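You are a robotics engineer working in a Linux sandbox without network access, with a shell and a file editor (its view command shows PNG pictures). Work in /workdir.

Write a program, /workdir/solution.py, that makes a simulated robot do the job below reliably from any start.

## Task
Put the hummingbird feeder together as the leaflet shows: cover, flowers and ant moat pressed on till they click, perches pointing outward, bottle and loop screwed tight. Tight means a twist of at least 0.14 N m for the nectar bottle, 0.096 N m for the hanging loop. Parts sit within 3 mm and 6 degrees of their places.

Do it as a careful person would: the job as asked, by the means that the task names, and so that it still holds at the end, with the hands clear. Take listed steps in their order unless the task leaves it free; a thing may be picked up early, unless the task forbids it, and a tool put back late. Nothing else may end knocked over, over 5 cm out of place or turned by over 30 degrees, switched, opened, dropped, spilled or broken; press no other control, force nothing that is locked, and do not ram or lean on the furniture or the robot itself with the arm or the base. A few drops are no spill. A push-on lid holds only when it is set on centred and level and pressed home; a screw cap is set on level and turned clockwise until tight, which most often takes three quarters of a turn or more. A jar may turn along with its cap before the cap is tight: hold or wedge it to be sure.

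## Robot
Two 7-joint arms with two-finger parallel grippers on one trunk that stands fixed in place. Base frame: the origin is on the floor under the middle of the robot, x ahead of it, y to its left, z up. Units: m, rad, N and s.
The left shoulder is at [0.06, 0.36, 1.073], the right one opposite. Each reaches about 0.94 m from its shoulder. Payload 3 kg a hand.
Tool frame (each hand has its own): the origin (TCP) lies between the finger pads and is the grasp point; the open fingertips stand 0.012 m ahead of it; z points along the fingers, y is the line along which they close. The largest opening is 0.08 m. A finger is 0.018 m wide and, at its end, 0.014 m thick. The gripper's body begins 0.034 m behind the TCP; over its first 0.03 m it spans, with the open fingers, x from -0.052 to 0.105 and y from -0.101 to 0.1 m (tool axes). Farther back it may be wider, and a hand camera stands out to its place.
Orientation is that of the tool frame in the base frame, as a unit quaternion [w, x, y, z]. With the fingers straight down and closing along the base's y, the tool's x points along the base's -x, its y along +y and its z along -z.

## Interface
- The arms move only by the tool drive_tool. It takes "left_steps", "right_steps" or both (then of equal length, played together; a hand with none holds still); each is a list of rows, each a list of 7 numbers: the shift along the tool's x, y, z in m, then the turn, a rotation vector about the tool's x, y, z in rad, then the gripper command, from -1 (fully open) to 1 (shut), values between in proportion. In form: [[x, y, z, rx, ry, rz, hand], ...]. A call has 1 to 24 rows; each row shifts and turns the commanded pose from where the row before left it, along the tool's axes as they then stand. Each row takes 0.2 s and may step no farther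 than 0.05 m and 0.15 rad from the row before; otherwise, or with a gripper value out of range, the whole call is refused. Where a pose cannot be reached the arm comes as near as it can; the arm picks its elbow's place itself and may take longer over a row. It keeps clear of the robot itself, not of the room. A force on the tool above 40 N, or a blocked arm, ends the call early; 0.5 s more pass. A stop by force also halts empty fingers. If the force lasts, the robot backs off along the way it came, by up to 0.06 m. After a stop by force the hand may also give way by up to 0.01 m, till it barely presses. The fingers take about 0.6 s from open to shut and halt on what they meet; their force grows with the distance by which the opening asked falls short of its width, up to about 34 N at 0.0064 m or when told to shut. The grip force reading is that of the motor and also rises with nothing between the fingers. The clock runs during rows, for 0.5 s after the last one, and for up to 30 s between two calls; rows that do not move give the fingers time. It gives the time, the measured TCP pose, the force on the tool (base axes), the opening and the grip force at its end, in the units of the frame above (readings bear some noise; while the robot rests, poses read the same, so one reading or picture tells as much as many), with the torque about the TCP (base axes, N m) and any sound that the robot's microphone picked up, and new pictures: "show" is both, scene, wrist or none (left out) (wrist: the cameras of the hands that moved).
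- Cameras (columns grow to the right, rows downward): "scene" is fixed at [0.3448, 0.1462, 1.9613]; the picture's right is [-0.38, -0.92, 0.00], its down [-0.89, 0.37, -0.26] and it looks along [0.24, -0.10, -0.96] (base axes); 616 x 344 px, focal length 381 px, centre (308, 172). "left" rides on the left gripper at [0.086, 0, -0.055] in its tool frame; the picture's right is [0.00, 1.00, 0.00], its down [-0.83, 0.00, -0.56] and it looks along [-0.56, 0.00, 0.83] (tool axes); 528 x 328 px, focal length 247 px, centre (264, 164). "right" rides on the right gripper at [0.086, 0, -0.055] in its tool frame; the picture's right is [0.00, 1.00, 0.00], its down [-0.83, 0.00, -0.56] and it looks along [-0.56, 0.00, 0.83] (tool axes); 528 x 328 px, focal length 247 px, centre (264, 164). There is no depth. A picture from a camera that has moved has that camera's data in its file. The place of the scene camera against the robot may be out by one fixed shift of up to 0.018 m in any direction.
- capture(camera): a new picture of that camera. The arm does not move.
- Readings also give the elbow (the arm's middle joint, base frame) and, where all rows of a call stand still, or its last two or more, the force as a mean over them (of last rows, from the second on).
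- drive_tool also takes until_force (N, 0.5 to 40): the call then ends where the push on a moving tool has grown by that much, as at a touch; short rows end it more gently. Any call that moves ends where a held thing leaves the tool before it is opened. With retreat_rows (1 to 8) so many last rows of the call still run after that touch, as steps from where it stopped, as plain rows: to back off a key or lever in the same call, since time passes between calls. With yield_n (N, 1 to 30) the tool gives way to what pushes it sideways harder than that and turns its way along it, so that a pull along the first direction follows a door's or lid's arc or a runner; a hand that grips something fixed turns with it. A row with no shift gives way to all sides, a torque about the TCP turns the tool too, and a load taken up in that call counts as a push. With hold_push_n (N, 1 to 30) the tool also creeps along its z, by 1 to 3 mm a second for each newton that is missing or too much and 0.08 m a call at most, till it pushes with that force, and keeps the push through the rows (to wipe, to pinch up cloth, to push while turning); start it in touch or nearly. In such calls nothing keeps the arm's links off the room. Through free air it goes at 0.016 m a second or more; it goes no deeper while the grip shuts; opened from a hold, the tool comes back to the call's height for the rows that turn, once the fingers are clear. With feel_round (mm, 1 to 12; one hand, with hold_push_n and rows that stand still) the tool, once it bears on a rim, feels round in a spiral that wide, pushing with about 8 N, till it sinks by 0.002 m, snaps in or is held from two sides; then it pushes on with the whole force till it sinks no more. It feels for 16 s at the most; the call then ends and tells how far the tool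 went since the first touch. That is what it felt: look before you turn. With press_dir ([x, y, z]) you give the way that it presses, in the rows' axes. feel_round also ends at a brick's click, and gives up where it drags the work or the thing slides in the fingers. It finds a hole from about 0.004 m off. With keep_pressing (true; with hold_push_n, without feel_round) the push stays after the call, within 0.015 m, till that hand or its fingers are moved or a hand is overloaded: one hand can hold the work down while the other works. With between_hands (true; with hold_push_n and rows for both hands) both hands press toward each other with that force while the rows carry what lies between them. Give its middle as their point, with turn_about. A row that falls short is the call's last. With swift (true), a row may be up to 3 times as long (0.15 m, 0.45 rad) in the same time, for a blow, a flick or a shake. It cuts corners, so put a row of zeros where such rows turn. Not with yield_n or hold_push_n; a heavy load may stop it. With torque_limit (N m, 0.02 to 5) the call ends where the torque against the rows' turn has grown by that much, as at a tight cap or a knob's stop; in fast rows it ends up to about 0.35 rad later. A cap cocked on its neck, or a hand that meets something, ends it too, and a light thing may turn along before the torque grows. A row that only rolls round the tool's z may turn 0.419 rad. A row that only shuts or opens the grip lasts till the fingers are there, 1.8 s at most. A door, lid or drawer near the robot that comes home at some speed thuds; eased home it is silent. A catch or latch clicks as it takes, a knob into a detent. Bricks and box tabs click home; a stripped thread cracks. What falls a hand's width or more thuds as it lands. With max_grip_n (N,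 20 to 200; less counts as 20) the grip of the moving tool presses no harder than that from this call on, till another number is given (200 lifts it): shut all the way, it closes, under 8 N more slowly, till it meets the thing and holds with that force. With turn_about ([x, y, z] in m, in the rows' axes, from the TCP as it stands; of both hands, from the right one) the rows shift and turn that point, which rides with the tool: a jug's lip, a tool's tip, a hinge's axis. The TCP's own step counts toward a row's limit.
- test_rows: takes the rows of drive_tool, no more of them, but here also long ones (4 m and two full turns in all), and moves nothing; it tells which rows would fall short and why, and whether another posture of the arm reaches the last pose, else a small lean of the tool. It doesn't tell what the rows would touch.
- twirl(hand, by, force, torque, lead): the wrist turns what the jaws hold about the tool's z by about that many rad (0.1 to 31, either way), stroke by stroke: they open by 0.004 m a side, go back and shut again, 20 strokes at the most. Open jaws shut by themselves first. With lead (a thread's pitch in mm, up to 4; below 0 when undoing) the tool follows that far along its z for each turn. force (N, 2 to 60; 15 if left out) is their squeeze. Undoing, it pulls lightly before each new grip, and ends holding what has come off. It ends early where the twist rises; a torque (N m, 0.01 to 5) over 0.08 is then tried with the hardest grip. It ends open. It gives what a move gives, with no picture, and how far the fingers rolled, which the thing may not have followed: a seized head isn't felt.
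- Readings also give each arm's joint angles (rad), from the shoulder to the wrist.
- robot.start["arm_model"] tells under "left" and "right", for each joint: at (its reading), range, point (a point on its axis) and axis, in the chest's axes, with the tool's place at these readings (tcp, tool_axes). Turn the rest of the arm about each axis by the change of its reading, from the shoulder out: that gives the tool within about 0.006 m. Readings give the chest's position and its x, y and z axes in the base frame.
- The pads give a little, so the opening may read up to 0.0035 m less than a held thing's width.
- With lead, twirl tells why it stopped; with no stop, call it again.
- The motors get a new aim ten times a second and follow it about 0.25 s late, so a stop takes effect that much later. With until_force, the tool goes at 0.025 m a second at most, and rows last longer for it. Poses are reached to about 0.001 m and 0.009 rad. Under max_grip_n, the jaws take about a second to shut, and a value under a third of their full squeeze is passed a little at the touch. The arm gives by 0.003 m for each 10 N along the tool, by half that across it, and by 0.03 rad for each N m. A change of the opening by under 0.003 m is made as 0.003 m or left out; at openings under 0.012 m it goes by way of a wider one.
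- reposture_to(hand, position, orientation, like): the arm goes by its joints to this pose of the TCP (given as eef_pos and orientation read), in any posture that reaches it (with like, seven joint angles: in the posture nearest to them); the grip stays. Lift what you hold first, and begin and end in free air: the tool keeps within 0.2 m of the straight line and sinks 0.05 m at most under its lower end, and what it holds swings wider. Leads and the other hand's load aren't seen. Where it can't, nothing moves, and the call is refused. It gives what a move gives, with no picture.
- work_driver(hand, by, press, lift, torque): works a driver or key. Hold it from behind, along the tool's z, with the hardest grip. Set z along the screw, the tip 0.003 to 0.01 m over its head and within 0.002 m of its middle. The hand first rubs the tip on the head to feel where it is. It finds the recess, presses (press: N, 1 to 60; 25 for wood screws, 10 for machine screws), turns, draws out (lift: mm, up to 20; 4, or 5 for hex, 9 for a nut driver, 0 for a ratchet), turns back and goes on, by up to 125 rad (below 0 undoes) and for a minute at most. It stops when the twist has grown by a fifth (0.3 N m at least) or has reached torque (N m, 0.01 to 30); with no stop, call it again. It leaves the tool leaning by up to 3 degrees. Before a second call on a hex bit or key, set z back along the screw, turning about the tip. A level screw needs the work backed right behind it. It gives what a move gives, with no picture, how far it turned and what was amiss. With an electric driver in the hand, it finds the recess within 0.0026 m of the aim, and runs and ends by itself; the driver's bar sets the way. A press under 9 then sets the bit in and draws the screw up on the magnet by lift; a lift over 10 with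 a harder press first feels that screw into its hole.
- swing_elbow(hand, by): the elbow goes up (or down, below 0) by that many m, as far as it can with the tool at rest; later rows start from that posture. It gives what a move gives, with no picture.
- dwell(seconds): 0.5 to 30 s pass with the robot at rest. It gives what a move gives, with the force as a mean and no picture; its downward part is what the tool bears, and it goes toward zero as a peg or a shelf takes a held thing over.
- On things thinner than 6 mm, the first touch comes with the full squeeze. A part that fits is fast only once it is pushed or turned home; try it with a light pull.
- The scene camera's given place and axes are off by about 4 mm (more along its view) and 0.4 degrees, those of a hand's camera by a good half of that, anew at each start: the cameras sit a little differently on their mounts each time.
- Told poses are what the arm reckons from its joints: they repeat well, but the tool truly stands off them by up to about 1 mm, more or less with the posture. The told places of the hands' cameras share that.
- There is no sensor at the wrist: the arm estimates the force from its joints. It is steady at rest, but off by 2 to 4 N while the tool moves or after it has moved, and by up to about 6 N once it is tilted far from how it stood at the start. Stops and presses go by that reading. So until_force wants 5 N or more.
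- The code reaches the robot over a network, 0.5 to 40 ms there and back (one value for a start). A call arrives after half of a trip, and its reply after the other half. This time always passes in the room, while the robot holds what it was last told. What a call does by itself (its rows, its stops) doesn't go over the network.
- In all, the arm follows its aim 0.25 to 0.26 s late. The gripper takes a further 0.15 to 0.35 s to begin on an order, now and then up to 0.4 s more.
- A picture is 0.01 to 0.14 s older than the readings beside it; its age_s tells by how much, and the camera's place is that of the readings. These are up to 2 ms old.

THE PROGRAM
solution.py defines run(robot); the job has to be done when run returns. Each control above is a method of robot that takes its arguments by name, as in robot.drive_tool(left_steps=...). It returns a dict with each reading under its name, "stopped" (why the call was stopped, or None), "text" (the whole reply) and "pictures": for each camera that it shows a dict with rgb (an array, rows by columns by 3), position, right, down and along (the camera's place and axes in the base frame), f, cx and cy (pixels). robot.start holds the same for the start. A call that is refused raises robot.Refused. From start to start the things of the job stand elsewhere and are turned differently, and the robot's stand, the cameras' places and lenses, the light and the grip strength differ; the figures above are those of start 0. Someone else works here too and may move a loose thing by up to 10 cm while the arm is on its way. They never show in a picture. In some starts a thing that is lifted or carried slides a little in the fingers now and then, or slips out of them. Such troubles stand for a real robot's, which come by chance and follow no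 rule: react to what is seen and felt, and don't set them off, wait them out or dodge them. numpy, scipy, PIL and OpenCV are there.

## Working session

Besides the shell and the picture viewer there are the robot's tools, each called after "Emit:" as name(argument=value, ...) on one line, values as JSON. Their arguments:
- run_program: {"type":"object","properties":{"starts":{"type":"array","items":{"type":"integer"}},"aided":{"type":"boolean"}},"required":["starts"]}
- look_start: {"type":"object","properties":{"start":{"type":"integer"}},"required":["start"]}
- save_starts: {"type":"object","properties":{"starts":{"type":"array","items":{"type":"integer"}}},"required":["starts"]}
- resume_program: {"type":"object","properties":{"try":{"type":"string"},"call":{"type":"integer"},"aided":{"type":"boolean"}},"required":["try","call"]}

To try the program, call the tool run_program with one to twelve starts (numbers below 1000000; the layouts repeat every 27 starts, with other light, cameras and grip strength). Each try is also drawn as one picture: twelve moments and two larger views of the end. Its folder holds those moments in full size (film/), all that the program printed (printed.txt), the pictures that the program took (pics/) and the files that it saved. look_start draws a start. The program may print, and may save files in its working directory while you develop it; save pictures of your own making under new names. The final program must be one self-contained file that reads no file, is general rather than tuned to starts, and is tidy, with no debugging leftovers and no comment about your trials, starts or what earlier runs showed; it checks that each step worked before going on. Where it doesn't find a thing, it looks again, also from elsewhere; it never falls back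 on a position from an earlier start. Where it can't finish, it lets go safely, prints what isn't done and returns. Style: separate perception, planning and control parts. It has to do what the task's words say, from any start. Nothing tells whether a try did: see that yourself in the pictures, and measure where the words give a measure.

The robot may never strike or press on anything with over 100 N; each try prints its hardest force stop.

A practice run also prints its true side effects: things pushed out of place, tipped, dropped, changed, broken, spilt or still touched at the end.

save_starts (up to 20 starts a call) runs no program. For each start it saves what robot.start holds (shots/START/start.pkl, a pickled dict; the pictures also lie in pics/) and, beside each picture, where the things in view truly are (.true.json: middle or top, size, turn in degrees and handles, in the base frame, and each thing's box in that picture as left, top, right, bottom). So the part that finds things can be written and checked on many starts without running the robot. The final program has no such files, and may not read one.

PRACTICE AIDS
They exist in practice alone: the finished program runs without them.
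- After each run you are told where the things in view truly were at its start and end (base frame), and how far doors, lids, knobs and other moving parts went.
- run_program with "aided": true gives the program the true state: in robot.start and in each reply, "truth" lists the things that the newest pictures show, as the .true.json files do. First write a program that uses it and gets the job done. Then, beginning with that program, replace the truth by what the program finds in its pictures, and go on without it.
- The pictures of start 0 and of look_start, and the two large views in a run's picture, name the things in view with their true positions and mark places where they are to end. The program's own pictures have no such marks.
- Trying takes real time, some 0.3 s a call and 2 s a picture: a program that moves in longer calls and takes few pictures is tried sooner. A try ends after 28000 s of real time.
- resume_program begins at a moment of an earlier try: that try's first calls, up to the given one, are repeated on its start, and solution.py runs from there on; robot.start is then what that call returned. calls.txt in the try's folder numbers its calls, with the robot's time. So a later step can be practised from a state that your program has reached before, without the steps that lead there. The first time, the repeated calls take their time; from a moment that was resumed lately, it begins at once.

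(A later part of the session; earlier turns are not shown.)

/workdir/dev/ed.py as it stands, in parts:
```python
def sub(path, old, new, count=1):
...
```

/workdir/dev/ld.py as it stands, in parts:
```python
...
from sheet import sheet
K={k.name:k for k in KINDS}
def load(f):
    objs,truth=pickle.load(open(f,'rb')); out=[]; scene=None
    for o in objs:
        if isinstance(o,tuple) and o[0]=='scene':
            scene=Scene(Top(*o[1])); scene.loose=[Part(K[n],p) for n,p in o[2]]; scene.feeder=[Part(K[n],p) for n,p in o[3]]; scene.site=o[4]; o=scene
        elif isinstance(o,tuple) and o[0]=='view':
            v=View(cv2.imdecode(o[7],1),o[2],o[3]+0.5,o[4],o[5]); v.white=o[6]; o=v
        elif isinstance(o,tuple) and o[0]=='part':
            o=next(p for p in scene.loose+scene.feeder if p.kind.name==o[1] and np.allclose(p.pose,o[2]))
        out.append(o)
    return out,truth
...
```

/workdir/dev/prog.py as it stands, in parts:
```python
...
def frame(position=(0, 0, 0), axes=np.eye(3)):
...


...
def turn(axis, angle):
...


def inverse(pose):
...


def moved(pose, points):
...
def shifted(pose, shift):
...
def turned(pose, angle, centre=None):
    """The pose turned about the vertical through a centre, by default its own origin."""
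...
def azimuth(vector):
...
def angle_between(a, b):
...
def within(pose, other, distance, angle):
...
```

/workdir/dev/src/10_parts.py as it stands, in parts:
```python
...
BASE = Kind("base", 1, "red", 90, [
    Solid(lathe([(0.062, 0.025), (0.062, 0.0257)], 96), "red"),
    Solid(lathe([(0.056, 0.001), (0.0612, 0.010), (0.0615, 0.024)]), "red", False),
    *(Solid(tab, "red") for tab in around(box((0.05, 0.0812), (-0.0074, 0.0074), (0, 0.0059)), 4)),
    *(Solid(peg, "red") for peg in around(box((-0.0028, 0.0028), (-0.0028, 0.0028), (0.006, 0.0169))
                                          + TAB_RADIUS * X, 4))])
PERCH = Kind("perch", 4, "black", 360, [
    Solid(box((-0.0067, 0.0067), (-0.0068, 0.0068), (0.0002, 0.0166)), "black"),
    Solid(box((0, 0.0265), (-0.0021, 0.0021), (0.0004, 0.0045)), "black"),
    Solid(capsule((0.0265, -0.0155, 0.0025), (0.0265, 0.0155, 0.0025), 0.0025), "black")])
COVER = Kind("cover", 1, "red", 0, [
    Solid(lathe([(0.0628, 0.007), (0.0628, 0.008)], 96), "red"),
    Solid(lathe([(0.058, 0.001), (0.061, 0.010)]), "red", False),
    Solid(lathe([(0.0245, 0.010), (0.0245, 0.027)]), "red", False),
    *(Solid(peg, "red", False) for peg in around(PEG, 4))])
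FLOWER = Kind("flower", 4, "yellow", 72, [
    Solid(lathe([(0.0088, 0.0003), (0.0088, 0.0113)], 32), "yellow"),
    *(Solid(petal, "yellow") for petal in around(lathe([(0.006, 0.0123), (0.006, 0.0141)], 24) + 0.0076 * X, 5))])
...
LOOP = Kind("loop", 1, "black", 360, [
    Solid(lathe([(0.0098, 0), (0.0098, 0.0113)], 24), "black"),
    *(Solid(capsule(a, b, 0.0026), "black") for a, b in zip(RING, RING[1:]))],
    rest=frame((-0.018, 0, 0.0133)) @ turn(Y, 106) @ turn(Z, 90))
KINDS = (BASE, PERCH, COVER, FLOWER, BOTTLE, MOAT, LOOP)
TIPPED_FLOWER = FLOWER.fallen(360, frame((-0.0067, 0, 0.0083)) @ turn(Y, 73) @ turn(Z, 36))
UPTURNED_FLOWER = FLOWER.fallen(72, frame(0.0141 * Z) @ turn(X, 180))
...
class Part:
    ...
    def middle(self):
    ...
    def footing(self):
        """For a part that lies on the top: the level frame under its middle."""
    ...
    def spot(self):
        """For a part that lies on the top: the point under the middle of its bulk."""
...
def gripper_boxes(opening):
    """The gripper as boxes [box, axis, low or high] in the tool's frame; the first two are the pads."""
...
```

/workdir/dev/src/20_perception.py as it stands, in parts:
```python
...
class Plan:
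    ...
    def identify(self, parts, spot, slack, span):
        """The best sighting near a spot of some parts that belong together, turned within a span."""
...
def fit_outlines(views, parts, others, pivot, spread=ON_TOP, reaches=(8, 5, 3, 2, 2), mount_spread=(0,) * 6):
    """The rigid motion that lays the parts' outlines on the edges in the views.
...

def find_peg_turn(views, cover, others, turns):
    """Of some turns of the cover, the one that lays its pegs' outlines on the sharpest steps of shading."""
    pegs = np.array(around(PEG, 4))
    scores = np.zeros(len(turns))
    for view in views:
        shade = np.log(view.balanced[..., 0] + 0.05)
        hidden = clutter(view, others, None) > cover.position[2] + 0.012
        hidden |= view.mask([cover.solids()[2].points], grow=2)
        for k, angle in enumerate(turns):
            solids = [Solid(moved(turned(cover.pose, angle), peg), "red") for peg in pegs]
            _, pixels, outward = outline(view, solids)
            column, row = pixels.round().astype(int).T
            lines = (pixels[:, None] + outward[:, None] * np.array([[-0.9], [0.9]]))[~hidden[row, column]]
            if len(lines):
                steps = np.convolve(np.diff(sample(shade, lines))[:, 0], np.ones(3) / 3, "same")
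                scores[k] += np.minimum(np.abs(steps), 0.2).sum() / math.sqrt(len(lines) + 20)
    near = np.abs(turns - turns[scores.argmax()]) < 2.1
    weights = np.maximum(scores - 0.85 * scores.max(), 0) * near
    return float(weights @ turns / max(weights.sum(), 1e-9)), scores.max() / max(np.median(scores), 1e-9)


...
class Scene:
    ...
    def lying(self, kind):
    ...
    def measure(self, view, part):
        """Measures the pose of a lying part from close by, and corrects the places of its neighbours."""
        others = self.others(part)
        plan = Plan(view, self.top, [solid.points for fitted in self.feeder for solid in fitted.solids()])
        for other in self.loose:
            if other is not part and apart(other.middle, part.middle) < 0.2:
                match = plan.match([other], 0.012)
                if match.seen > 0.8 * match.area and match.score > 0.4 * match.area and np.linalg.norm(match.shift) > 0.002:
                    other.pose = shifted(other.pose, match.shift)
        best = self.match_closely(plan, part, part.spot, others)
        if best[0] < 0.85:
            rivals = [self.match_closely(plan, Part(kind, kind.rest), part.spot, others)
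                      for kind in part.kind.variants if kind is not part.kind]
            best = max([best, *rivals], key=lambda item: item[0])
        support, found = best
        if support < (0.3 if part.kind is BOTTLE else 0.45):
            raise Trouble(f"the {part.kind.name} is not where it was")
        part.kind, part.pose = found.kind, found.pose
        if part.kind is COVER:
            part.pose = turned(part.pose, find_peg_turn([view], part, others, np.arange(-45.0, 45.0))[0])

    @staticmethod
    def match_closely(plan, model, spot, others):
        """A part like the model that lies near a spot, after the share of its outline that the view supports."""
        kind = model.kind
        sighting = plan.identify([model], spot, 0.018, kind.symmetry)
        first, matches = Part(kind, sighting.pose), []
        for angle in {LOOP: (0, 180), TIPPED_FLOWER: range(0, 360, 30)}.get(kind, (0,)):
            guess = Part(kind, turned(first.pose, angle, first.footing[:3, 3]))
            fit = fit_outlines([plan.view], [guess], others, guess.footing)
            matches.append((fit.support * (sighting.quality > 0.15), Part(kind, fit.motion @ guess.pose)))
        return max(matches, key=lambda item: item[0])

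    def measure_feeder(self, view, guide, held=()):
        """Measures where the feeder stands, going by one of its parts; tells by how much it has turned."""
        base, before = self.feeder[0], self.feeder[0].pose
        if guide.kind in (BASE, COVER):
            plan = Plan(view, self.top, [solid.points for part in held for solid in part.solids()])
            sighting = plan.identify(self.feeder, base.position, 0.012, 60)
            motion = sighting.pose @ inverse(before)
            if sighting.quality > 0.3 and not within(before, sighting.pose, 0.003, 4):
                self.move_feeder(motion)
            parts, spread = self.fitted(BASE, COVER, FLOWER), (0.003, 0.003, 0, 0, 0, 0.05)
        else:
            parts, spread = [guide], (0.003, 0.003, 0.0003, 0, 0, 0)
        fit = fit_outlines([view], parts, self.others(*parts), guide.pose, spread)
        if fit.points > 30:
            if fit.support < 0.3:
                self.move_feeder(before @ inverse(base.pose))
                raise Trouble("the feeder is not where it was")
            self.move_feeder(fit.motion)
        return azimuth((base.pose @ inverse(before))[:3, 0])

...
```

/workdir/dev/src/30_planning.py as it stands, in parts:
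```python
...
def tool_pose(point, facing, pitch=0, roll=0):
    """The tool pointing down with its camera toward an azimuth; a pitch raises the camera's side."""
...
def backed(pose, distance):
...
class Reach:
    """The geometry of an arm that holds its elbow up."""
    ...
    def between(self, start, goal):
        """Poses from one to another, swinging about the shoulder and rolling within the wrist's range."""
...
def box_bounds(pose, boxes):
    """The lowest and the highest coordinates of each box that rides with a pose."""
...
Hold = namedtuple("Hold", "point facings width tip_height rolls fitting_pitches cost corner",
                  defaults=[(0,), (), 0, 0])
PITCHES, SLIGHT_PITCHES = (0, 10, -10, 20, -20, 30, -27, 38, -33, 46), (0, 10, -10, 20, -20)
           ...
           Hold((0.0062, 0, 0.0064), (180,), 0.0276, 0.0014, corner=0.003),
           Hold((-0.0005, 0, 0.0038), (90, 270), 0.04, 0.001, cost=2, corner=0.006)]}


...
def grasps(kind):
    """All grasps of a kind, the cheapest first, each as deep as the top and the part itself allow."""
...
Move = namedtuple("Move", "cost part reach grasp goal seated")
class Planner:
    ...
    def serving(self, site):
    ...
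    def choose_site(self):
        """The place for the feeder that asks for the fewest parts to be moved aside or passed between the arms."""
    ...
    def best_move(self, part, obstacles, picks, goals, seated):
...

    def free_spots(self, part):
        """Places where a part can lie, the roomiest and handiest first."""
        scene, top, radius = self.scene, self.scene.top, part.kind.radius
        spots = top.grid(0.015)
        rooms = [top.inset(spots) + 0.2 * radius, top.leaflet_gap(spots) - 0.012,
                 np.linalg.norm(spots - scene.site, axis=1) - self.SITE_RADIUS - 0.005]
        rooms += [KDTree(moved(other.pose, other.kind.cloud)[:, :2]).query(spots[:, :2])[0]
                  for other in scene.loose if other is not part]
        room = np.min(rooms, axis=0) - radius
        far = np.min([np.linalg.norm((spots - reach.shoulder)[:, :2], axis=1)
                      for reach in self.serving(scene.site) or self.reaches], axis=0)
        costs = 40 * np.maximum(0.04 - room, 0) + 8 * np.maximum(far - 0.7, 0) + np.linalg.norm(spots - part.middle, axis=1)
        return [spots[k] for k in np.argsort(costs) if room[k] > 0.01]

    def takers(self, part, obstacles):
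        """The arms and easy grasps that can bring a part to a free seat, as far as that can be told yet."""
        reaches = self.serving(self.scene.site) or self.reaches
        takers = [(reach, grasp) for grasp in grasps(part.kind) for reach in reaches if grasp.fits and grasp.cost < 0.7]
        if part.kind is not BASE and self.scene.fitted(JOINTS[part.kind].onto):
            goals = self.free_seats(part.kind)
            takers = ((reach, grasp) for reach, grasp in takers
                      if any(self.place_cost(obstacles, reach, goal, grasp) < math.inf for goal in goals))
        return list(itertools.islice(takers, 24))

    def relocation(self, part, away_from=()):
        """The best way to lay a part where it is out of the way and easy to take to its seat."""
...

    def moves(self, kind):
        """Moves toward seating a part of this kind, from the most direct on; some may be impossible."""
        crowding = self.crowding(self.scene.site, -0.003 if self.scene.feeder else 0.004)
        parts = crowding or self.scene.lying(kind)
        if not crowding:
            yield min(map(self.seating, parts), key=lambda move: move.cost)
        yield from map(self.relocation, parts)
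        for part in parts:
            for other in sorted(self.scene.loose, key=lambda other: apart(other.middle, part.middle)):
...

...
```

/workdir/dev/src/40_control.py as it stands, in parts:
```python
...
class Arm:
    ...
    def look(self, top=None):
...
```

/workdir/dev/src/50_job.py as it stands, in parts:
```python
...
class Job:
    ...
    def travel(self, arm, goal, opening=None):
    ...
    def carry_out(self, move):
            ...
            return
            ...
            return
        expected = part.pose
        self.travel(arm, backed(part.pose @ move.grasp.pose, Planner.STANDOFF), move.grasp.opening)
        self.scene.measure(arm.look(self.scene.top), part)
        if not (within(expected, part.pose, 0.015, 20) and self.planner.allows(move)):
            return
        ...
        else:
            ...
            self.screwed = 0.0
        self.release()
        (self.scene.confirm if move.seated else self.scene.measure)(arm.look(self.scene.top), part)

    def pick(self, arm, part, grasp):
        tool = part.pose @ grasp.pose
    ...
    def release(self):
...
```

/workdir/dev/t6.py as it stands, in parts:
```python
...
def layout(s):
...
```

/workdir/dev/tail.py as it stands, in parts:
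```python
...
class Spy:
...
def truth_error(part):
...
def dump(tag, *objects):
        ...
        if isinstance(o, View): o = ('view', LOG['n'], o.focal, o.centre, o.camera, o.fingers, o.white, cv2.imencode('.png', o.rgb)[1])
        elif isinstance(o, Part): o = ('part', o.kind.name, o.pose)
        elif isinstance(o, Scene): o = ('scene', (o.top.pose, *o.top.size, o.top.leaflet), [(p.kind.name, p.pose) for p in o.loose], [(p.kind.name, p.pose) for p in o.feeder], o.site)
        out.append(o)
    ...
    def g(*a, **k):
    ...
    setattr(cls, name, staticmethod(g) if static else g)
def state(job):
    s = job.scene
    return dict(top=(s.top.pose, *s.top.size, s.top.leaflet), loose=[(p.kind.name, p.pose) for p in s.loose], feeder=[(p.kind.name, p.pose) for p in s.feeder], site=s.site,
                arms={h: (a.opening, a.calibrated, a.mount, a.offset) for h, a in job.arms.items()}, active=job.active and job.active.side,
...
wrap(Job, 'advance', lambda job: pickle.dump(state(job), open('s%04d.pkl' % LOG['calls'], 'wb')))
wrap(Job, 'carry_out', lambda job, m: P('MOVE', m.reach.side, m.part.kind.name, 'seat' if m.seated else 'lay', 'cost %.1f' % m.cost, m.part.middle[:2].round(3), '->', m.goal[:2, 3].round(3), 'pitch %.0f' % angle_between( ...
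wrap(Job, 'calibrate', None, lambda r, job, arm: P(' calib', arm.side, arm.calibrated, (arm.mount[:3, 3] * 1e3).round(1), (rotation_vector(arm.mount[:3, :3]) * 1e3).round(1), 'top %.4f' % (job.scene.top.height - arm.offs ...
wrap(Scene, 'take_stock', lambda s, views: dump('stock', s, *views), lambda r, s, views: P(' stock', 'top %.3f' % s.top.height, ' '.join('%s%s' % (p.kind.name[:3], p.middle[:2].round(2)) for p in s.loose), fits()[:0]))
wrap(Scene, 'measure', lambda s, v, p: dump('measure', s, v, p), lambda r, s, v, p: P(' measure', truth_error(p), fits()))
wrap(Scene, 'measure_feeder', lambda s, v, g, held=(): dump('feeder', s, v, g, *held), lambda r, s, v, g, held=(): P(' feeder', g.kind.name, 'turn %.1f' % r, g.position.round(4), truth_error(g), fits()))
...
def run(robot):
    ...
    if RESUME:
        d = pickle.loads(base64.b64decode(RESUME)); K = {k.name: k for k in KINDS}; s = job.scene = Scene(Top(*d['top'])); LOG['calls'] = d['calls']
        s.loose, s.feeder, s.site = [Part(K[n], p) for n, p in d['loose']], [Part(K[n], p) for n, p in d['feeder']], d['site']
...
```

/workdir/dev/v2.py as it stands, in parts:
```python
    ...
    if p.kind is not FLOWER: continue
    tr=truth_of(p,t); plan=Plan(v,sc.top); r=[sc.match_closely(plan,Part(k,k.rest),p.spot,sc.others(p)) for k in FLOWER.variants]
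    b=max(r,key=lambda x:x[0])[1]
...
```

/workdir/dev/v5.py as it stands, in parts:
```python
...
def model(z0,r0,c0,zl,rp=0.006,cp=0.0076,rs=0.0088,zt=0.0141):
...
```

View /workdir/dev/a.png

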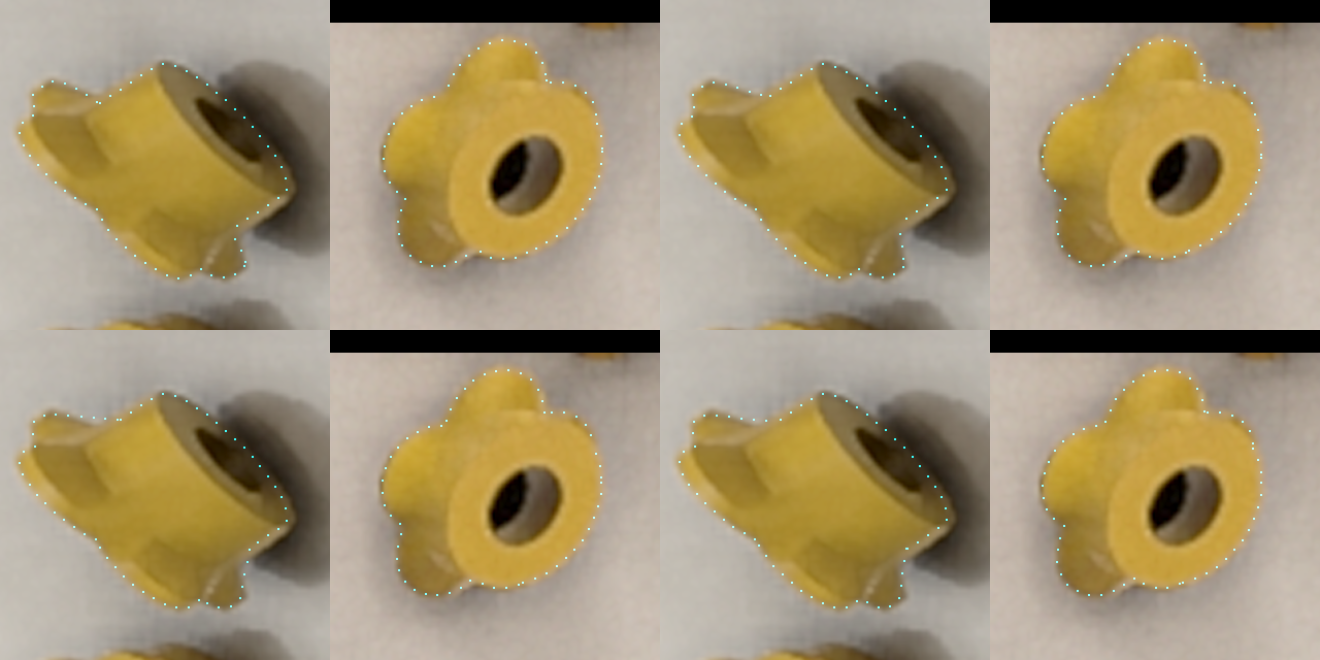

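```bash
cd /workdir/dev; python - <<'EOF'
from ed import *
A,P,L,C,J='src/10_parts.py','src/20_perception.py','src/30_planning.py','src/40_control.py','src/50_job.py'
between(P,'        best = self.match_closely(plan, part','        if support < (0.3','''        support, found = match_closely(plan, part, part.spot, others)
        for kind in part.kind.variants:
            if kind is not part.kind and support < 0.85:
                rival_support, rival = match_closely(plan, Part(kind, kind.rest), part.spot, others)
                if rival_support > max(support + 0.1, 0.6):
                    support, found = rival_support, rival
''')
between(P,'    @staticmethod\n    def match_closely','    def measure_feeder','')
sub(P,'def find_peg_turn(','''def match_closely(plan, model, spot, others):
    """The share of its outline that a view supports, and the part like the model that lies near a spot."""
    kind = model.kind
    sighting = plan.identify([model], spot, 0.018, kind.symmetry)
    first, matches = Part(kind, sighting.pose), []
    rolls = kind is TIPPED_FLOWER       # it may lie on any of its petals
    angles = range(0, 360, 30 if rolls else 180 if kind is LOOP else 360)
    for angle, spin in itertools.product(angles, (0, 24, 48) if rolls else (0,)):
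        level = turned(first.pose, angle, first.spot)
        guess = Part(kind, level @ turn(Z, spin))
        pivot = frame(guess.middle, Part(kind, level).footing[:3, :3])
        fit = fit_outlines([plan.view], [guess], others, pivot, (0.01, 0.01, 0, 0.4 * rolls, 0, 0.3))
        pose = fit.motion @ guess.pose
        if rolls:
            pose = shifted(turned(level, azimuth(pose[:3, 2]) - azimuth(level[:3, 2])), (pose - level)[:3, 3] * (X + Y))
        matches.append((fit.support * (sighting.quality > 0.15), Part(kind, pose)))
    return max(matches, key=lambda item: item[0])


def find_peg_turn(''')
sub(L,'''           Hold((-0.0005, 0, 0.0038), (90, 270), 0.04, 0.001, cost=2, corner=0.006)]}
''','''           Hold((-0.0005, 0, 0.0038), (90, 270), 0.04, 0.001, cost=2, corner=0.006)],
    TIPPED_FLOWER: [Hold((0.005, 0, 0.012), (0, 180), 0.0258, 0.002)],
    UPTURNED_FLOWER: [Hold(0.009 * Z, range(0, 360, 24), 0.0176, 0.004, corner=0.005)]}

# For a fallen part: the lean from upright below which it topples onto its next side when it is let go.
TOPPLING_LEANS = {TIPPED_FLOWER: 22, UPTURNED_FLOWER: 108}
''')
sub(L,'''    def moves(self, kind):''','''    def righting(self, part):
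        """The best way to tip a fallen part over, about the line between the pads, toward lying as it should."""
        obstacles, kind = self.obstacles(part), part.kind
        best, spots = Move(math.inf, part, None, None, None, False), self.free_spots(part, 0.02)[:40:4]
        for grasp in grasps(kind):
            tool = kind.rest @ grasp.pose
            pitch = math.degrees(math.asin(tool[2, 0]))
            for new_pitch in (PITCHES[-1] + 6, PITCHES[-1], -27):
                pose = tool_pose((0, 0, 0), 0, new_pitch) @ inverse(grasp.pose)
                if abs(new_pitch - pitch) < 50 or angle_between(pose[:3, 2], Z) > TOPPLING_LEANS[kind]:
                    continue
                lowest = min(moved(pose, kind.points)[:, 2].min(),
                             box_bounds(pose @ grasp.pose, gripper_boxes(grasp.opening))[0][:, 2].min() - 0.0045)
                goals = [frame(spot - lowest * Z) @ turn(Z, angle) @ pose for spot in spots for angle in range(0, 360, 45)]
                picks = [pick for pick in self.picks(part, obstacles, [grasp], 1) if pick[0] + 0.5 < best.cost]
                best = min(best, self.best_move(part, obstacles, picks, goals, False), key=lambda move: move.cost)
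        return best

    def moves(self, kind):''')
sub(L,'''        if not crowding:
            yield min(map(self.seating, parts), key=lambda move: move.cost)
        yield from map(self.relocation, parts)
''','''        yield from (self.righting(part) for part in parts if part.kind in TOPPLING_LEANS)
        if not crowding:
            yield min(map(self.seating, parts), key=lambda move: move.cost)
        yield from map(self.relocation, parts)
''')
sub(L,'''    def free_spots(self, part):
        """Places where a part can lie, the roomiest and handiest first."""
        scene, top, radius = self.scene, self.scene.top, part.kind.radius
''','''    def free_spots(self, part, spare=0):
        """Places where a part can lie with some room to spare, the roomiest and handiest first."""
        scene, top, radius = self.scene, self.scene.top, part.kind.radius + spare
''')
sub(L,'''        reaches = self.serving(self.scene.site) or self.reaches
        takers = [(reach, grasp) for grasp in grasps(part.kind) for reach in reaches if grasp.fits and grasp.cost < 0.7]
''','''        reaches = self.serving(self.scene.site) or self.reaches
        if part.kind in TOPPLING_LEANS:
            return [(reach, grasp) for grasp in grasps(part.kind)[::-1][:12] for reach in reaches]
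        takers = [(reach, grasp) for grasp in grasps(part.kind) for reach in reaches if grasp.fits and grasp.cost < 0.7]
''')
sub(J,'''        expected = part.pose
''','''        kind, expected = part.kind, part.pose
''')
sub(J,'if not (within(expected, part.pose, 0.015, 20) and','if not (part.kind is kind and within(expected, part.pose, 0.015, 20) and')
sub(J,'''        self.release()
        (self''','''        self.release()
        if kind is not kind.proper:     # how it lies now remains to be seen
            part.kind, part.pose = kind.proper, frame((*part.middle[:2], self.scene.top.height)) @ kind.proper.rest
        (self''')
for f in ('tail.py','ld.py'): pass
sub('tail.py',"def state(job):","def kn(k): return k.name + '#' * k.variants.index(k)\ndef state(job):")
s=open('tail.py').read().replace("[(p.kind.name, p.pose) for p in o.loose]","[(kn(p.kind), p.pose) for p in o.loose]").replace("loose=[(p.kind.name, p.pose)","loose=[(kn(p.kind), p.pose)").replace("('part', o.kind.name,","('part', kn(o.kind),").replace("K = {k.name: k for k in KINDS}","K = {kn(v): v for k in KINDS for v in k.variants}").replace("m.reach.side, m.part.kind.name,","m.reach.side, kn(m.part.kind),").replace("P(' measure', truth_error(p)","P(' measure', kn(p.kind), truth_error(p)")
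open('tail.py','w').write(s)
s=open('ld.py').read().replace("K={k.name:k for k in KINDS}","K={k.name+'#'*i:v for k in KINDS for i,v in enumerate(k.variants)}").replace("p.kind.name==o[1]","p.kind is K[o[1]]"); open('ld.py','w').write(s)
EOF
python build.py; sed -i 's/sc.match_closely/match_closely/' v2.py; OMP_NUM_THREADS=1 python v2.py | cut -c1-70 | awk '{printf "%s %s %s %s %s %s| ", substr($1,3),$3,$4,$5,$6,($NF!=""&&$(NF-2)=="az")?$(NF-1):""; if(NR%3==0) print ""}'
cat > v6.py <<'EOF'
from t6 import *
for k in FLOWER.variants[1:]: print(len(grasps(k)), sorted({round(math.degrees(math.asin((k.rest@g.pose)[2,0]))) for g in grasps(k)}))
rng=np.random.default_rng(0)
for s in (1,2,3,4):
    st,sc=layout(s); R=[Reach(st,h) for h in ('left','right')]; pl=Planner(sc,R); pl.works_out=lambda s:True; sc.site=pl.choose_site()
    sc.loose=[p for p in sc.loose if p.kind not in (BASE,PERCH,COVER)]; out=[]
    for p in sc.lying(FLOWER):
        keep=p.pose; spot=p.spot
        for k in FLOWER.variants[1:]:
            p.kind,p.pose=k,frame(spot)@turn(Z,rng.uniform(0,360))@k.rest; t=time.time(); m=pl.righting(p)
            if m.cost<math.inf: out.append('%s %.1f lean %.0f low %.1f (%.0fs)'%(k is TIPPED_FLOWER and 'T' or 'U',m.cost,angle_between(m.goal[:3,2],Z),1e3*(moved(m.goal,k.points)[:,2].min()-0.885),time.time()-t))
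            else: out.append('%s none; reloc %.1f'%(k is TIPPED_FLOWER and 'T' or 'U',pl.relocation(p).cost))
        p.kind,p.pose=FLOWER,keep
    print(s,' | '.join(out))
EOF
OMP_NUM_THREADS=1 python v6.py
```

```text
9_start1/d0047 0 0.93 0.48 0.38 | 9_start2/d0044 0 0.81 0.56 0.35 | 9_start2/d0061 180 0.39 0.78 1.00 | 
9_start2/d0076 180 0.41 0.61 1.00 | 9_start2/d0091 0 1.00 0.57 0.38 | 9_start3/d0074 0 0.77 0.55 0.24 | 
9_start3/d0089 73 0.29 0.61 0.31 157| 9_start3/d0104 0 0.46 0.54 0.32 -11| 9_start4/d0048 0 0.76 0.57 0.37 | 
9_start4/d0063 0 0.80 0.46 0.22 | 9_start4/d0083 73 0.44 0.94 0.42 18| 6_start1/d0323 0 0.95 0.59 0.41 | 
6_start1/d0345 0 0.88 0.55 0.49 | 6_start1/d0366 0 0.98 0.51 0.57 | 6_start1/d0395 0 1.00 0.65 0.35 | 
6_start1/d0397 0 0.97 0.62 0.28 | 6_start2/d0053 0 0.94 0.60 0.38 | 6_start2/d0069 0 0.91 0.58 0.38 | 
6_start2/d0302 0 0.98 0.63 0.45 | 6_start2/d0325 0 0.96 0.48 0.55 | 6_start2/d0346 0 1.00 0.61 0.41 | 
6_start2/d0368 0 1.00 0.60 0.33 | 6_start3/d0219 0 1.00 0.61 0.48 | 6_start3/d0241 0 0.97 0.62 0.46 | 
6_start3/d0263 0 0.94 0.48 0.67 | 6_start4/d0243 0 0.88 0.56 0.35 | 6_start4/d0263 0 0.91 0.59 0.51 | 
6_start4/d0285 0 0.97 0.58 0.38 | 6_start4/d0307 0 1.00 0.51 0.54 | 9_start1/d0035 0 0.98 0.64 0.45 | 
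9_start1/d0050 0 0.97 0.64 0.29 | 9_start1/d0063 None 0.99 0.63 0.46 | 9_start1/d0078 None 0.99 0.62 0.44 | 
9_start2/d0032 0 0.90 0.61 0.44 | 9_start2/d0049 0 0.88 0.58 0.44 | 9_start2/d0064 0 1.00 0.61 0.40 | 
9_start2/d0079 0 1.00 0.59 0.44 | 9_start3/d0051 0 0.97 0.52 0.48 | 9_start3/d0062 0 0.92 0.53 0.48 | 
9_start3/d0077 0 0.98 0.49 0.46 | 9_start3/d0092 0 0.84 0.49 0.46 | 9_start4/d0036 0 0.86 0.56 0.47 | 
9_start4/d0051 0 0.90 0.62 0.43 | 9_start4/d0066 0 0.00 0.00 0.00 | 9_start4/d0071 0 1.00 0.60 0.43 | 
18 [-27, -20, -10, 0, 10, 20, 30, 38, 46]
135 [-27, -20, -10, 0, 10, 20, 30, 38, 46]
1 T none; reloc inf | U 1.7 lean 101 low 3.5 (0s) | T 0.0 lean 21 low 4.0 (0s) | U 0.9 lean 108 low 3.0 (0s) | T 0.9 lean 16 low 0.3 (0s) | U 0.9 lean 108 low 3.0 (0s) | T 0.0 lean 21 low 4.0 (0s) | U 0.6 lean 108 low 3.0 (0s)
2 T 0.0 lean 21 low 4.0 (0s) | U 0.9 lean 108 low 3.0 (0s) | T 0.0 lean 21 low 4.0 (0s) | U 0.7 lean 108 low 3.0 (0s) | T none; reloc 1.2 | U 0.7 lean 108 low 3.0 (0s) | T 0.0 lean 21 low 4.0 (0s) | U 0.6 lean 108 low 3.0 (1s)
3 T 0.0 lean 21 low 4.0 (0s) | U 0.6 lean 108 low 3.0 (1s) | T 0.5 lean 21 low 4.0 (0s) | U 0.6 lean 108 low 3.0 (1s) | T 0.0 lean 21 low 4.0 (0s) | U 0.8 lean 108 low 3.0 (0s) | T 0.0 lean 21 low 4.0 (0s) | U 0.6 lean 108 low 3.0 (0s)
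4 T 0.0 lean 21 low 4.0 (0s) | U 1.0 lean 108 low 3.0 (0s) | T 0.0 lean 21 low 4.0 (0s) | U 0.9 lean 108 low 3.0 (0s) | T 0.0 lean 21 low 4.0 (0s) | U 0.6 lean 108 low 3.0 (0s) | T 0.0 lean 21 low 4.0 (0s) | U 1.1 lean 108 low 4.2 (0s)
```

```bash
cd /workdir/dev; python - <<'EOF'
from ed import *
A,P,L,C,J='src/10_parts.py','src/20_perception.py','src/30_planning.py','src/40_control.py','src/50_job.py'
sub(P,'max(support + 0.1, 0.6):','max(support + 0.12, 0.55):')
sub(L,'''    TIPPED_FLOWER: [Hold((0.005, 0, 0.012), (0, 180), 0.0258, 0.002)],''','''    TIPPED_FLOWER: [Hold((0.005, 0, 0.012), (0, 180), 0.0258, 0.002),
                    Hold(0.011 * Z, (90, 270), 0.017, 0.002, cost=1)],''')
sub(L,'''                if abs(new_pitch - pitch) < 50 or angle_between(pose[:3, 2], Z) > TOPPLING_LEANS[kind]:
                    continue
''','''                lean = angle_between(pose[:3, 2], Z)
                if lean > TOPPLING_LEANS[kind]:
                    continue
''')
sub(L,'''            tool = kind.rest @ grasp.pose
            pitch = math.degrees(math.asin(tool[2, 0]))
            for new_pitch in (PITCHES[-1] + 6, PITCHES[-1], -27):
                pose = tool_pose((0, 0, 0), 0, new_pitch) @ inverse(grasp.pose)
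''','''            for pitch in (52, 46, -27):
                pose = tool_pose((0, 0, 0), 0, pitch) @ inverse(grasp.pose)
''')
sub(L,'''                picks = [pick for pick in self.picks(part, obstacles, [grasp], 1) if pick[0] + 0.5 < best.cost]
''','''                picks = [(cost + 0.06 * lean, *pick) for cost, *pick in self.picks(part, obstacles, [grasp], 1)]
''')
sub(L,'''            return [(reach, grasp) for grasp in grasps(part.kind)[::-1][:12] for reach in reaches]
''','''            return [(reach, grasp) for grasp in grasps(part.kind) for reach in self.reaches
                    if (part.kind.rest @ grasp.pose)[2, 0] > 0.7 and grasp.cost < 2]
''')
sub(J,'''        self.travel(arm, backed(part.pose @ move.grasp.pose, Planner.STANDOFF), move.grasp.opening)
        self.scene.measure(arm.look(self.scene.top), part)
''','''        self.travel(arm, backed(expected @ move.grasp.pose, Planner.STANDOFF), move.grasp.opening)
        try:
            self.scene.measure(arm.look(self.scene.top), part)
        except Trouble:
            arm.reach.shunned.append(expected @ move.grasp.pose)
            raise
''')
EOF
python build.py tail.py; OMP_NUM_THREADS=1 python v6.py
```

```text
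36 [-27, -20, -10, 0, 10, 20, 30, 38, 46]
135 [-27, -20, -10, 0, 10, 20, 30, 38, 46]
1 T none; reloc 4.0 | U 7.8 lean 101 low 3.5 (0s) | T 0.7 lean 1 low 4.6 (1s) | U 6.9 lean 101 low 4.8 (5s) | T 1.7 lean 8 low 0.5 (0s) | U 6.9 lean 101 low 3.5 (2s) | T 0.7 lean 1 low 4.6 (1s) | U 6.9 lean 101 low 3.5 (3s)
2 T 1.0 lean 11 low 4.1 (0s) | U 7.1 lean 101 low 3.5 (1s) | T 0.7 lean 1 low 4.6 (2s) | U 6.9 lean 101 low 3.5 (4s) | T none; reloc 1.2 | U 7.0 lean 101 low 4.8 (1s) | T 1.3 lean 21 low 4.0 (1s) | U 6.9 lean 101 low 4.8 (4s)
3 T 1.0 lean 11 low 4.1 (1s) | U 6.9 lean 101 low 4.8 (4s) | T 1.6 lean 0 low 1.1 (1s) | U 6.9 lean 101 low 3.5 (6s) | T 1.0 lean 11 low 4.1 (1s) | U 6.9 lean 101 low 4.8 (6s) | T 1.0 lean 11 low 4.1 (1s) | U 6.9 lean 101 low 3.5 (3s)
4 T 0.7 lean 1 low 4.6 (1s) | U 6.9 lean 101 low 4.8 (3s) | T 1.0 lean 11 low 4.1 (0s) | U 6.9 lean 101 low 3.5 (2s) | T 1.0 lean 11 low 4.1 (1s) | U 6.9 lean 101 low 3.5 (5s) | T 1.0 lean 11 low 4.1 (1s) | U 6.9 lean 101 low 4.8 (6s)
```

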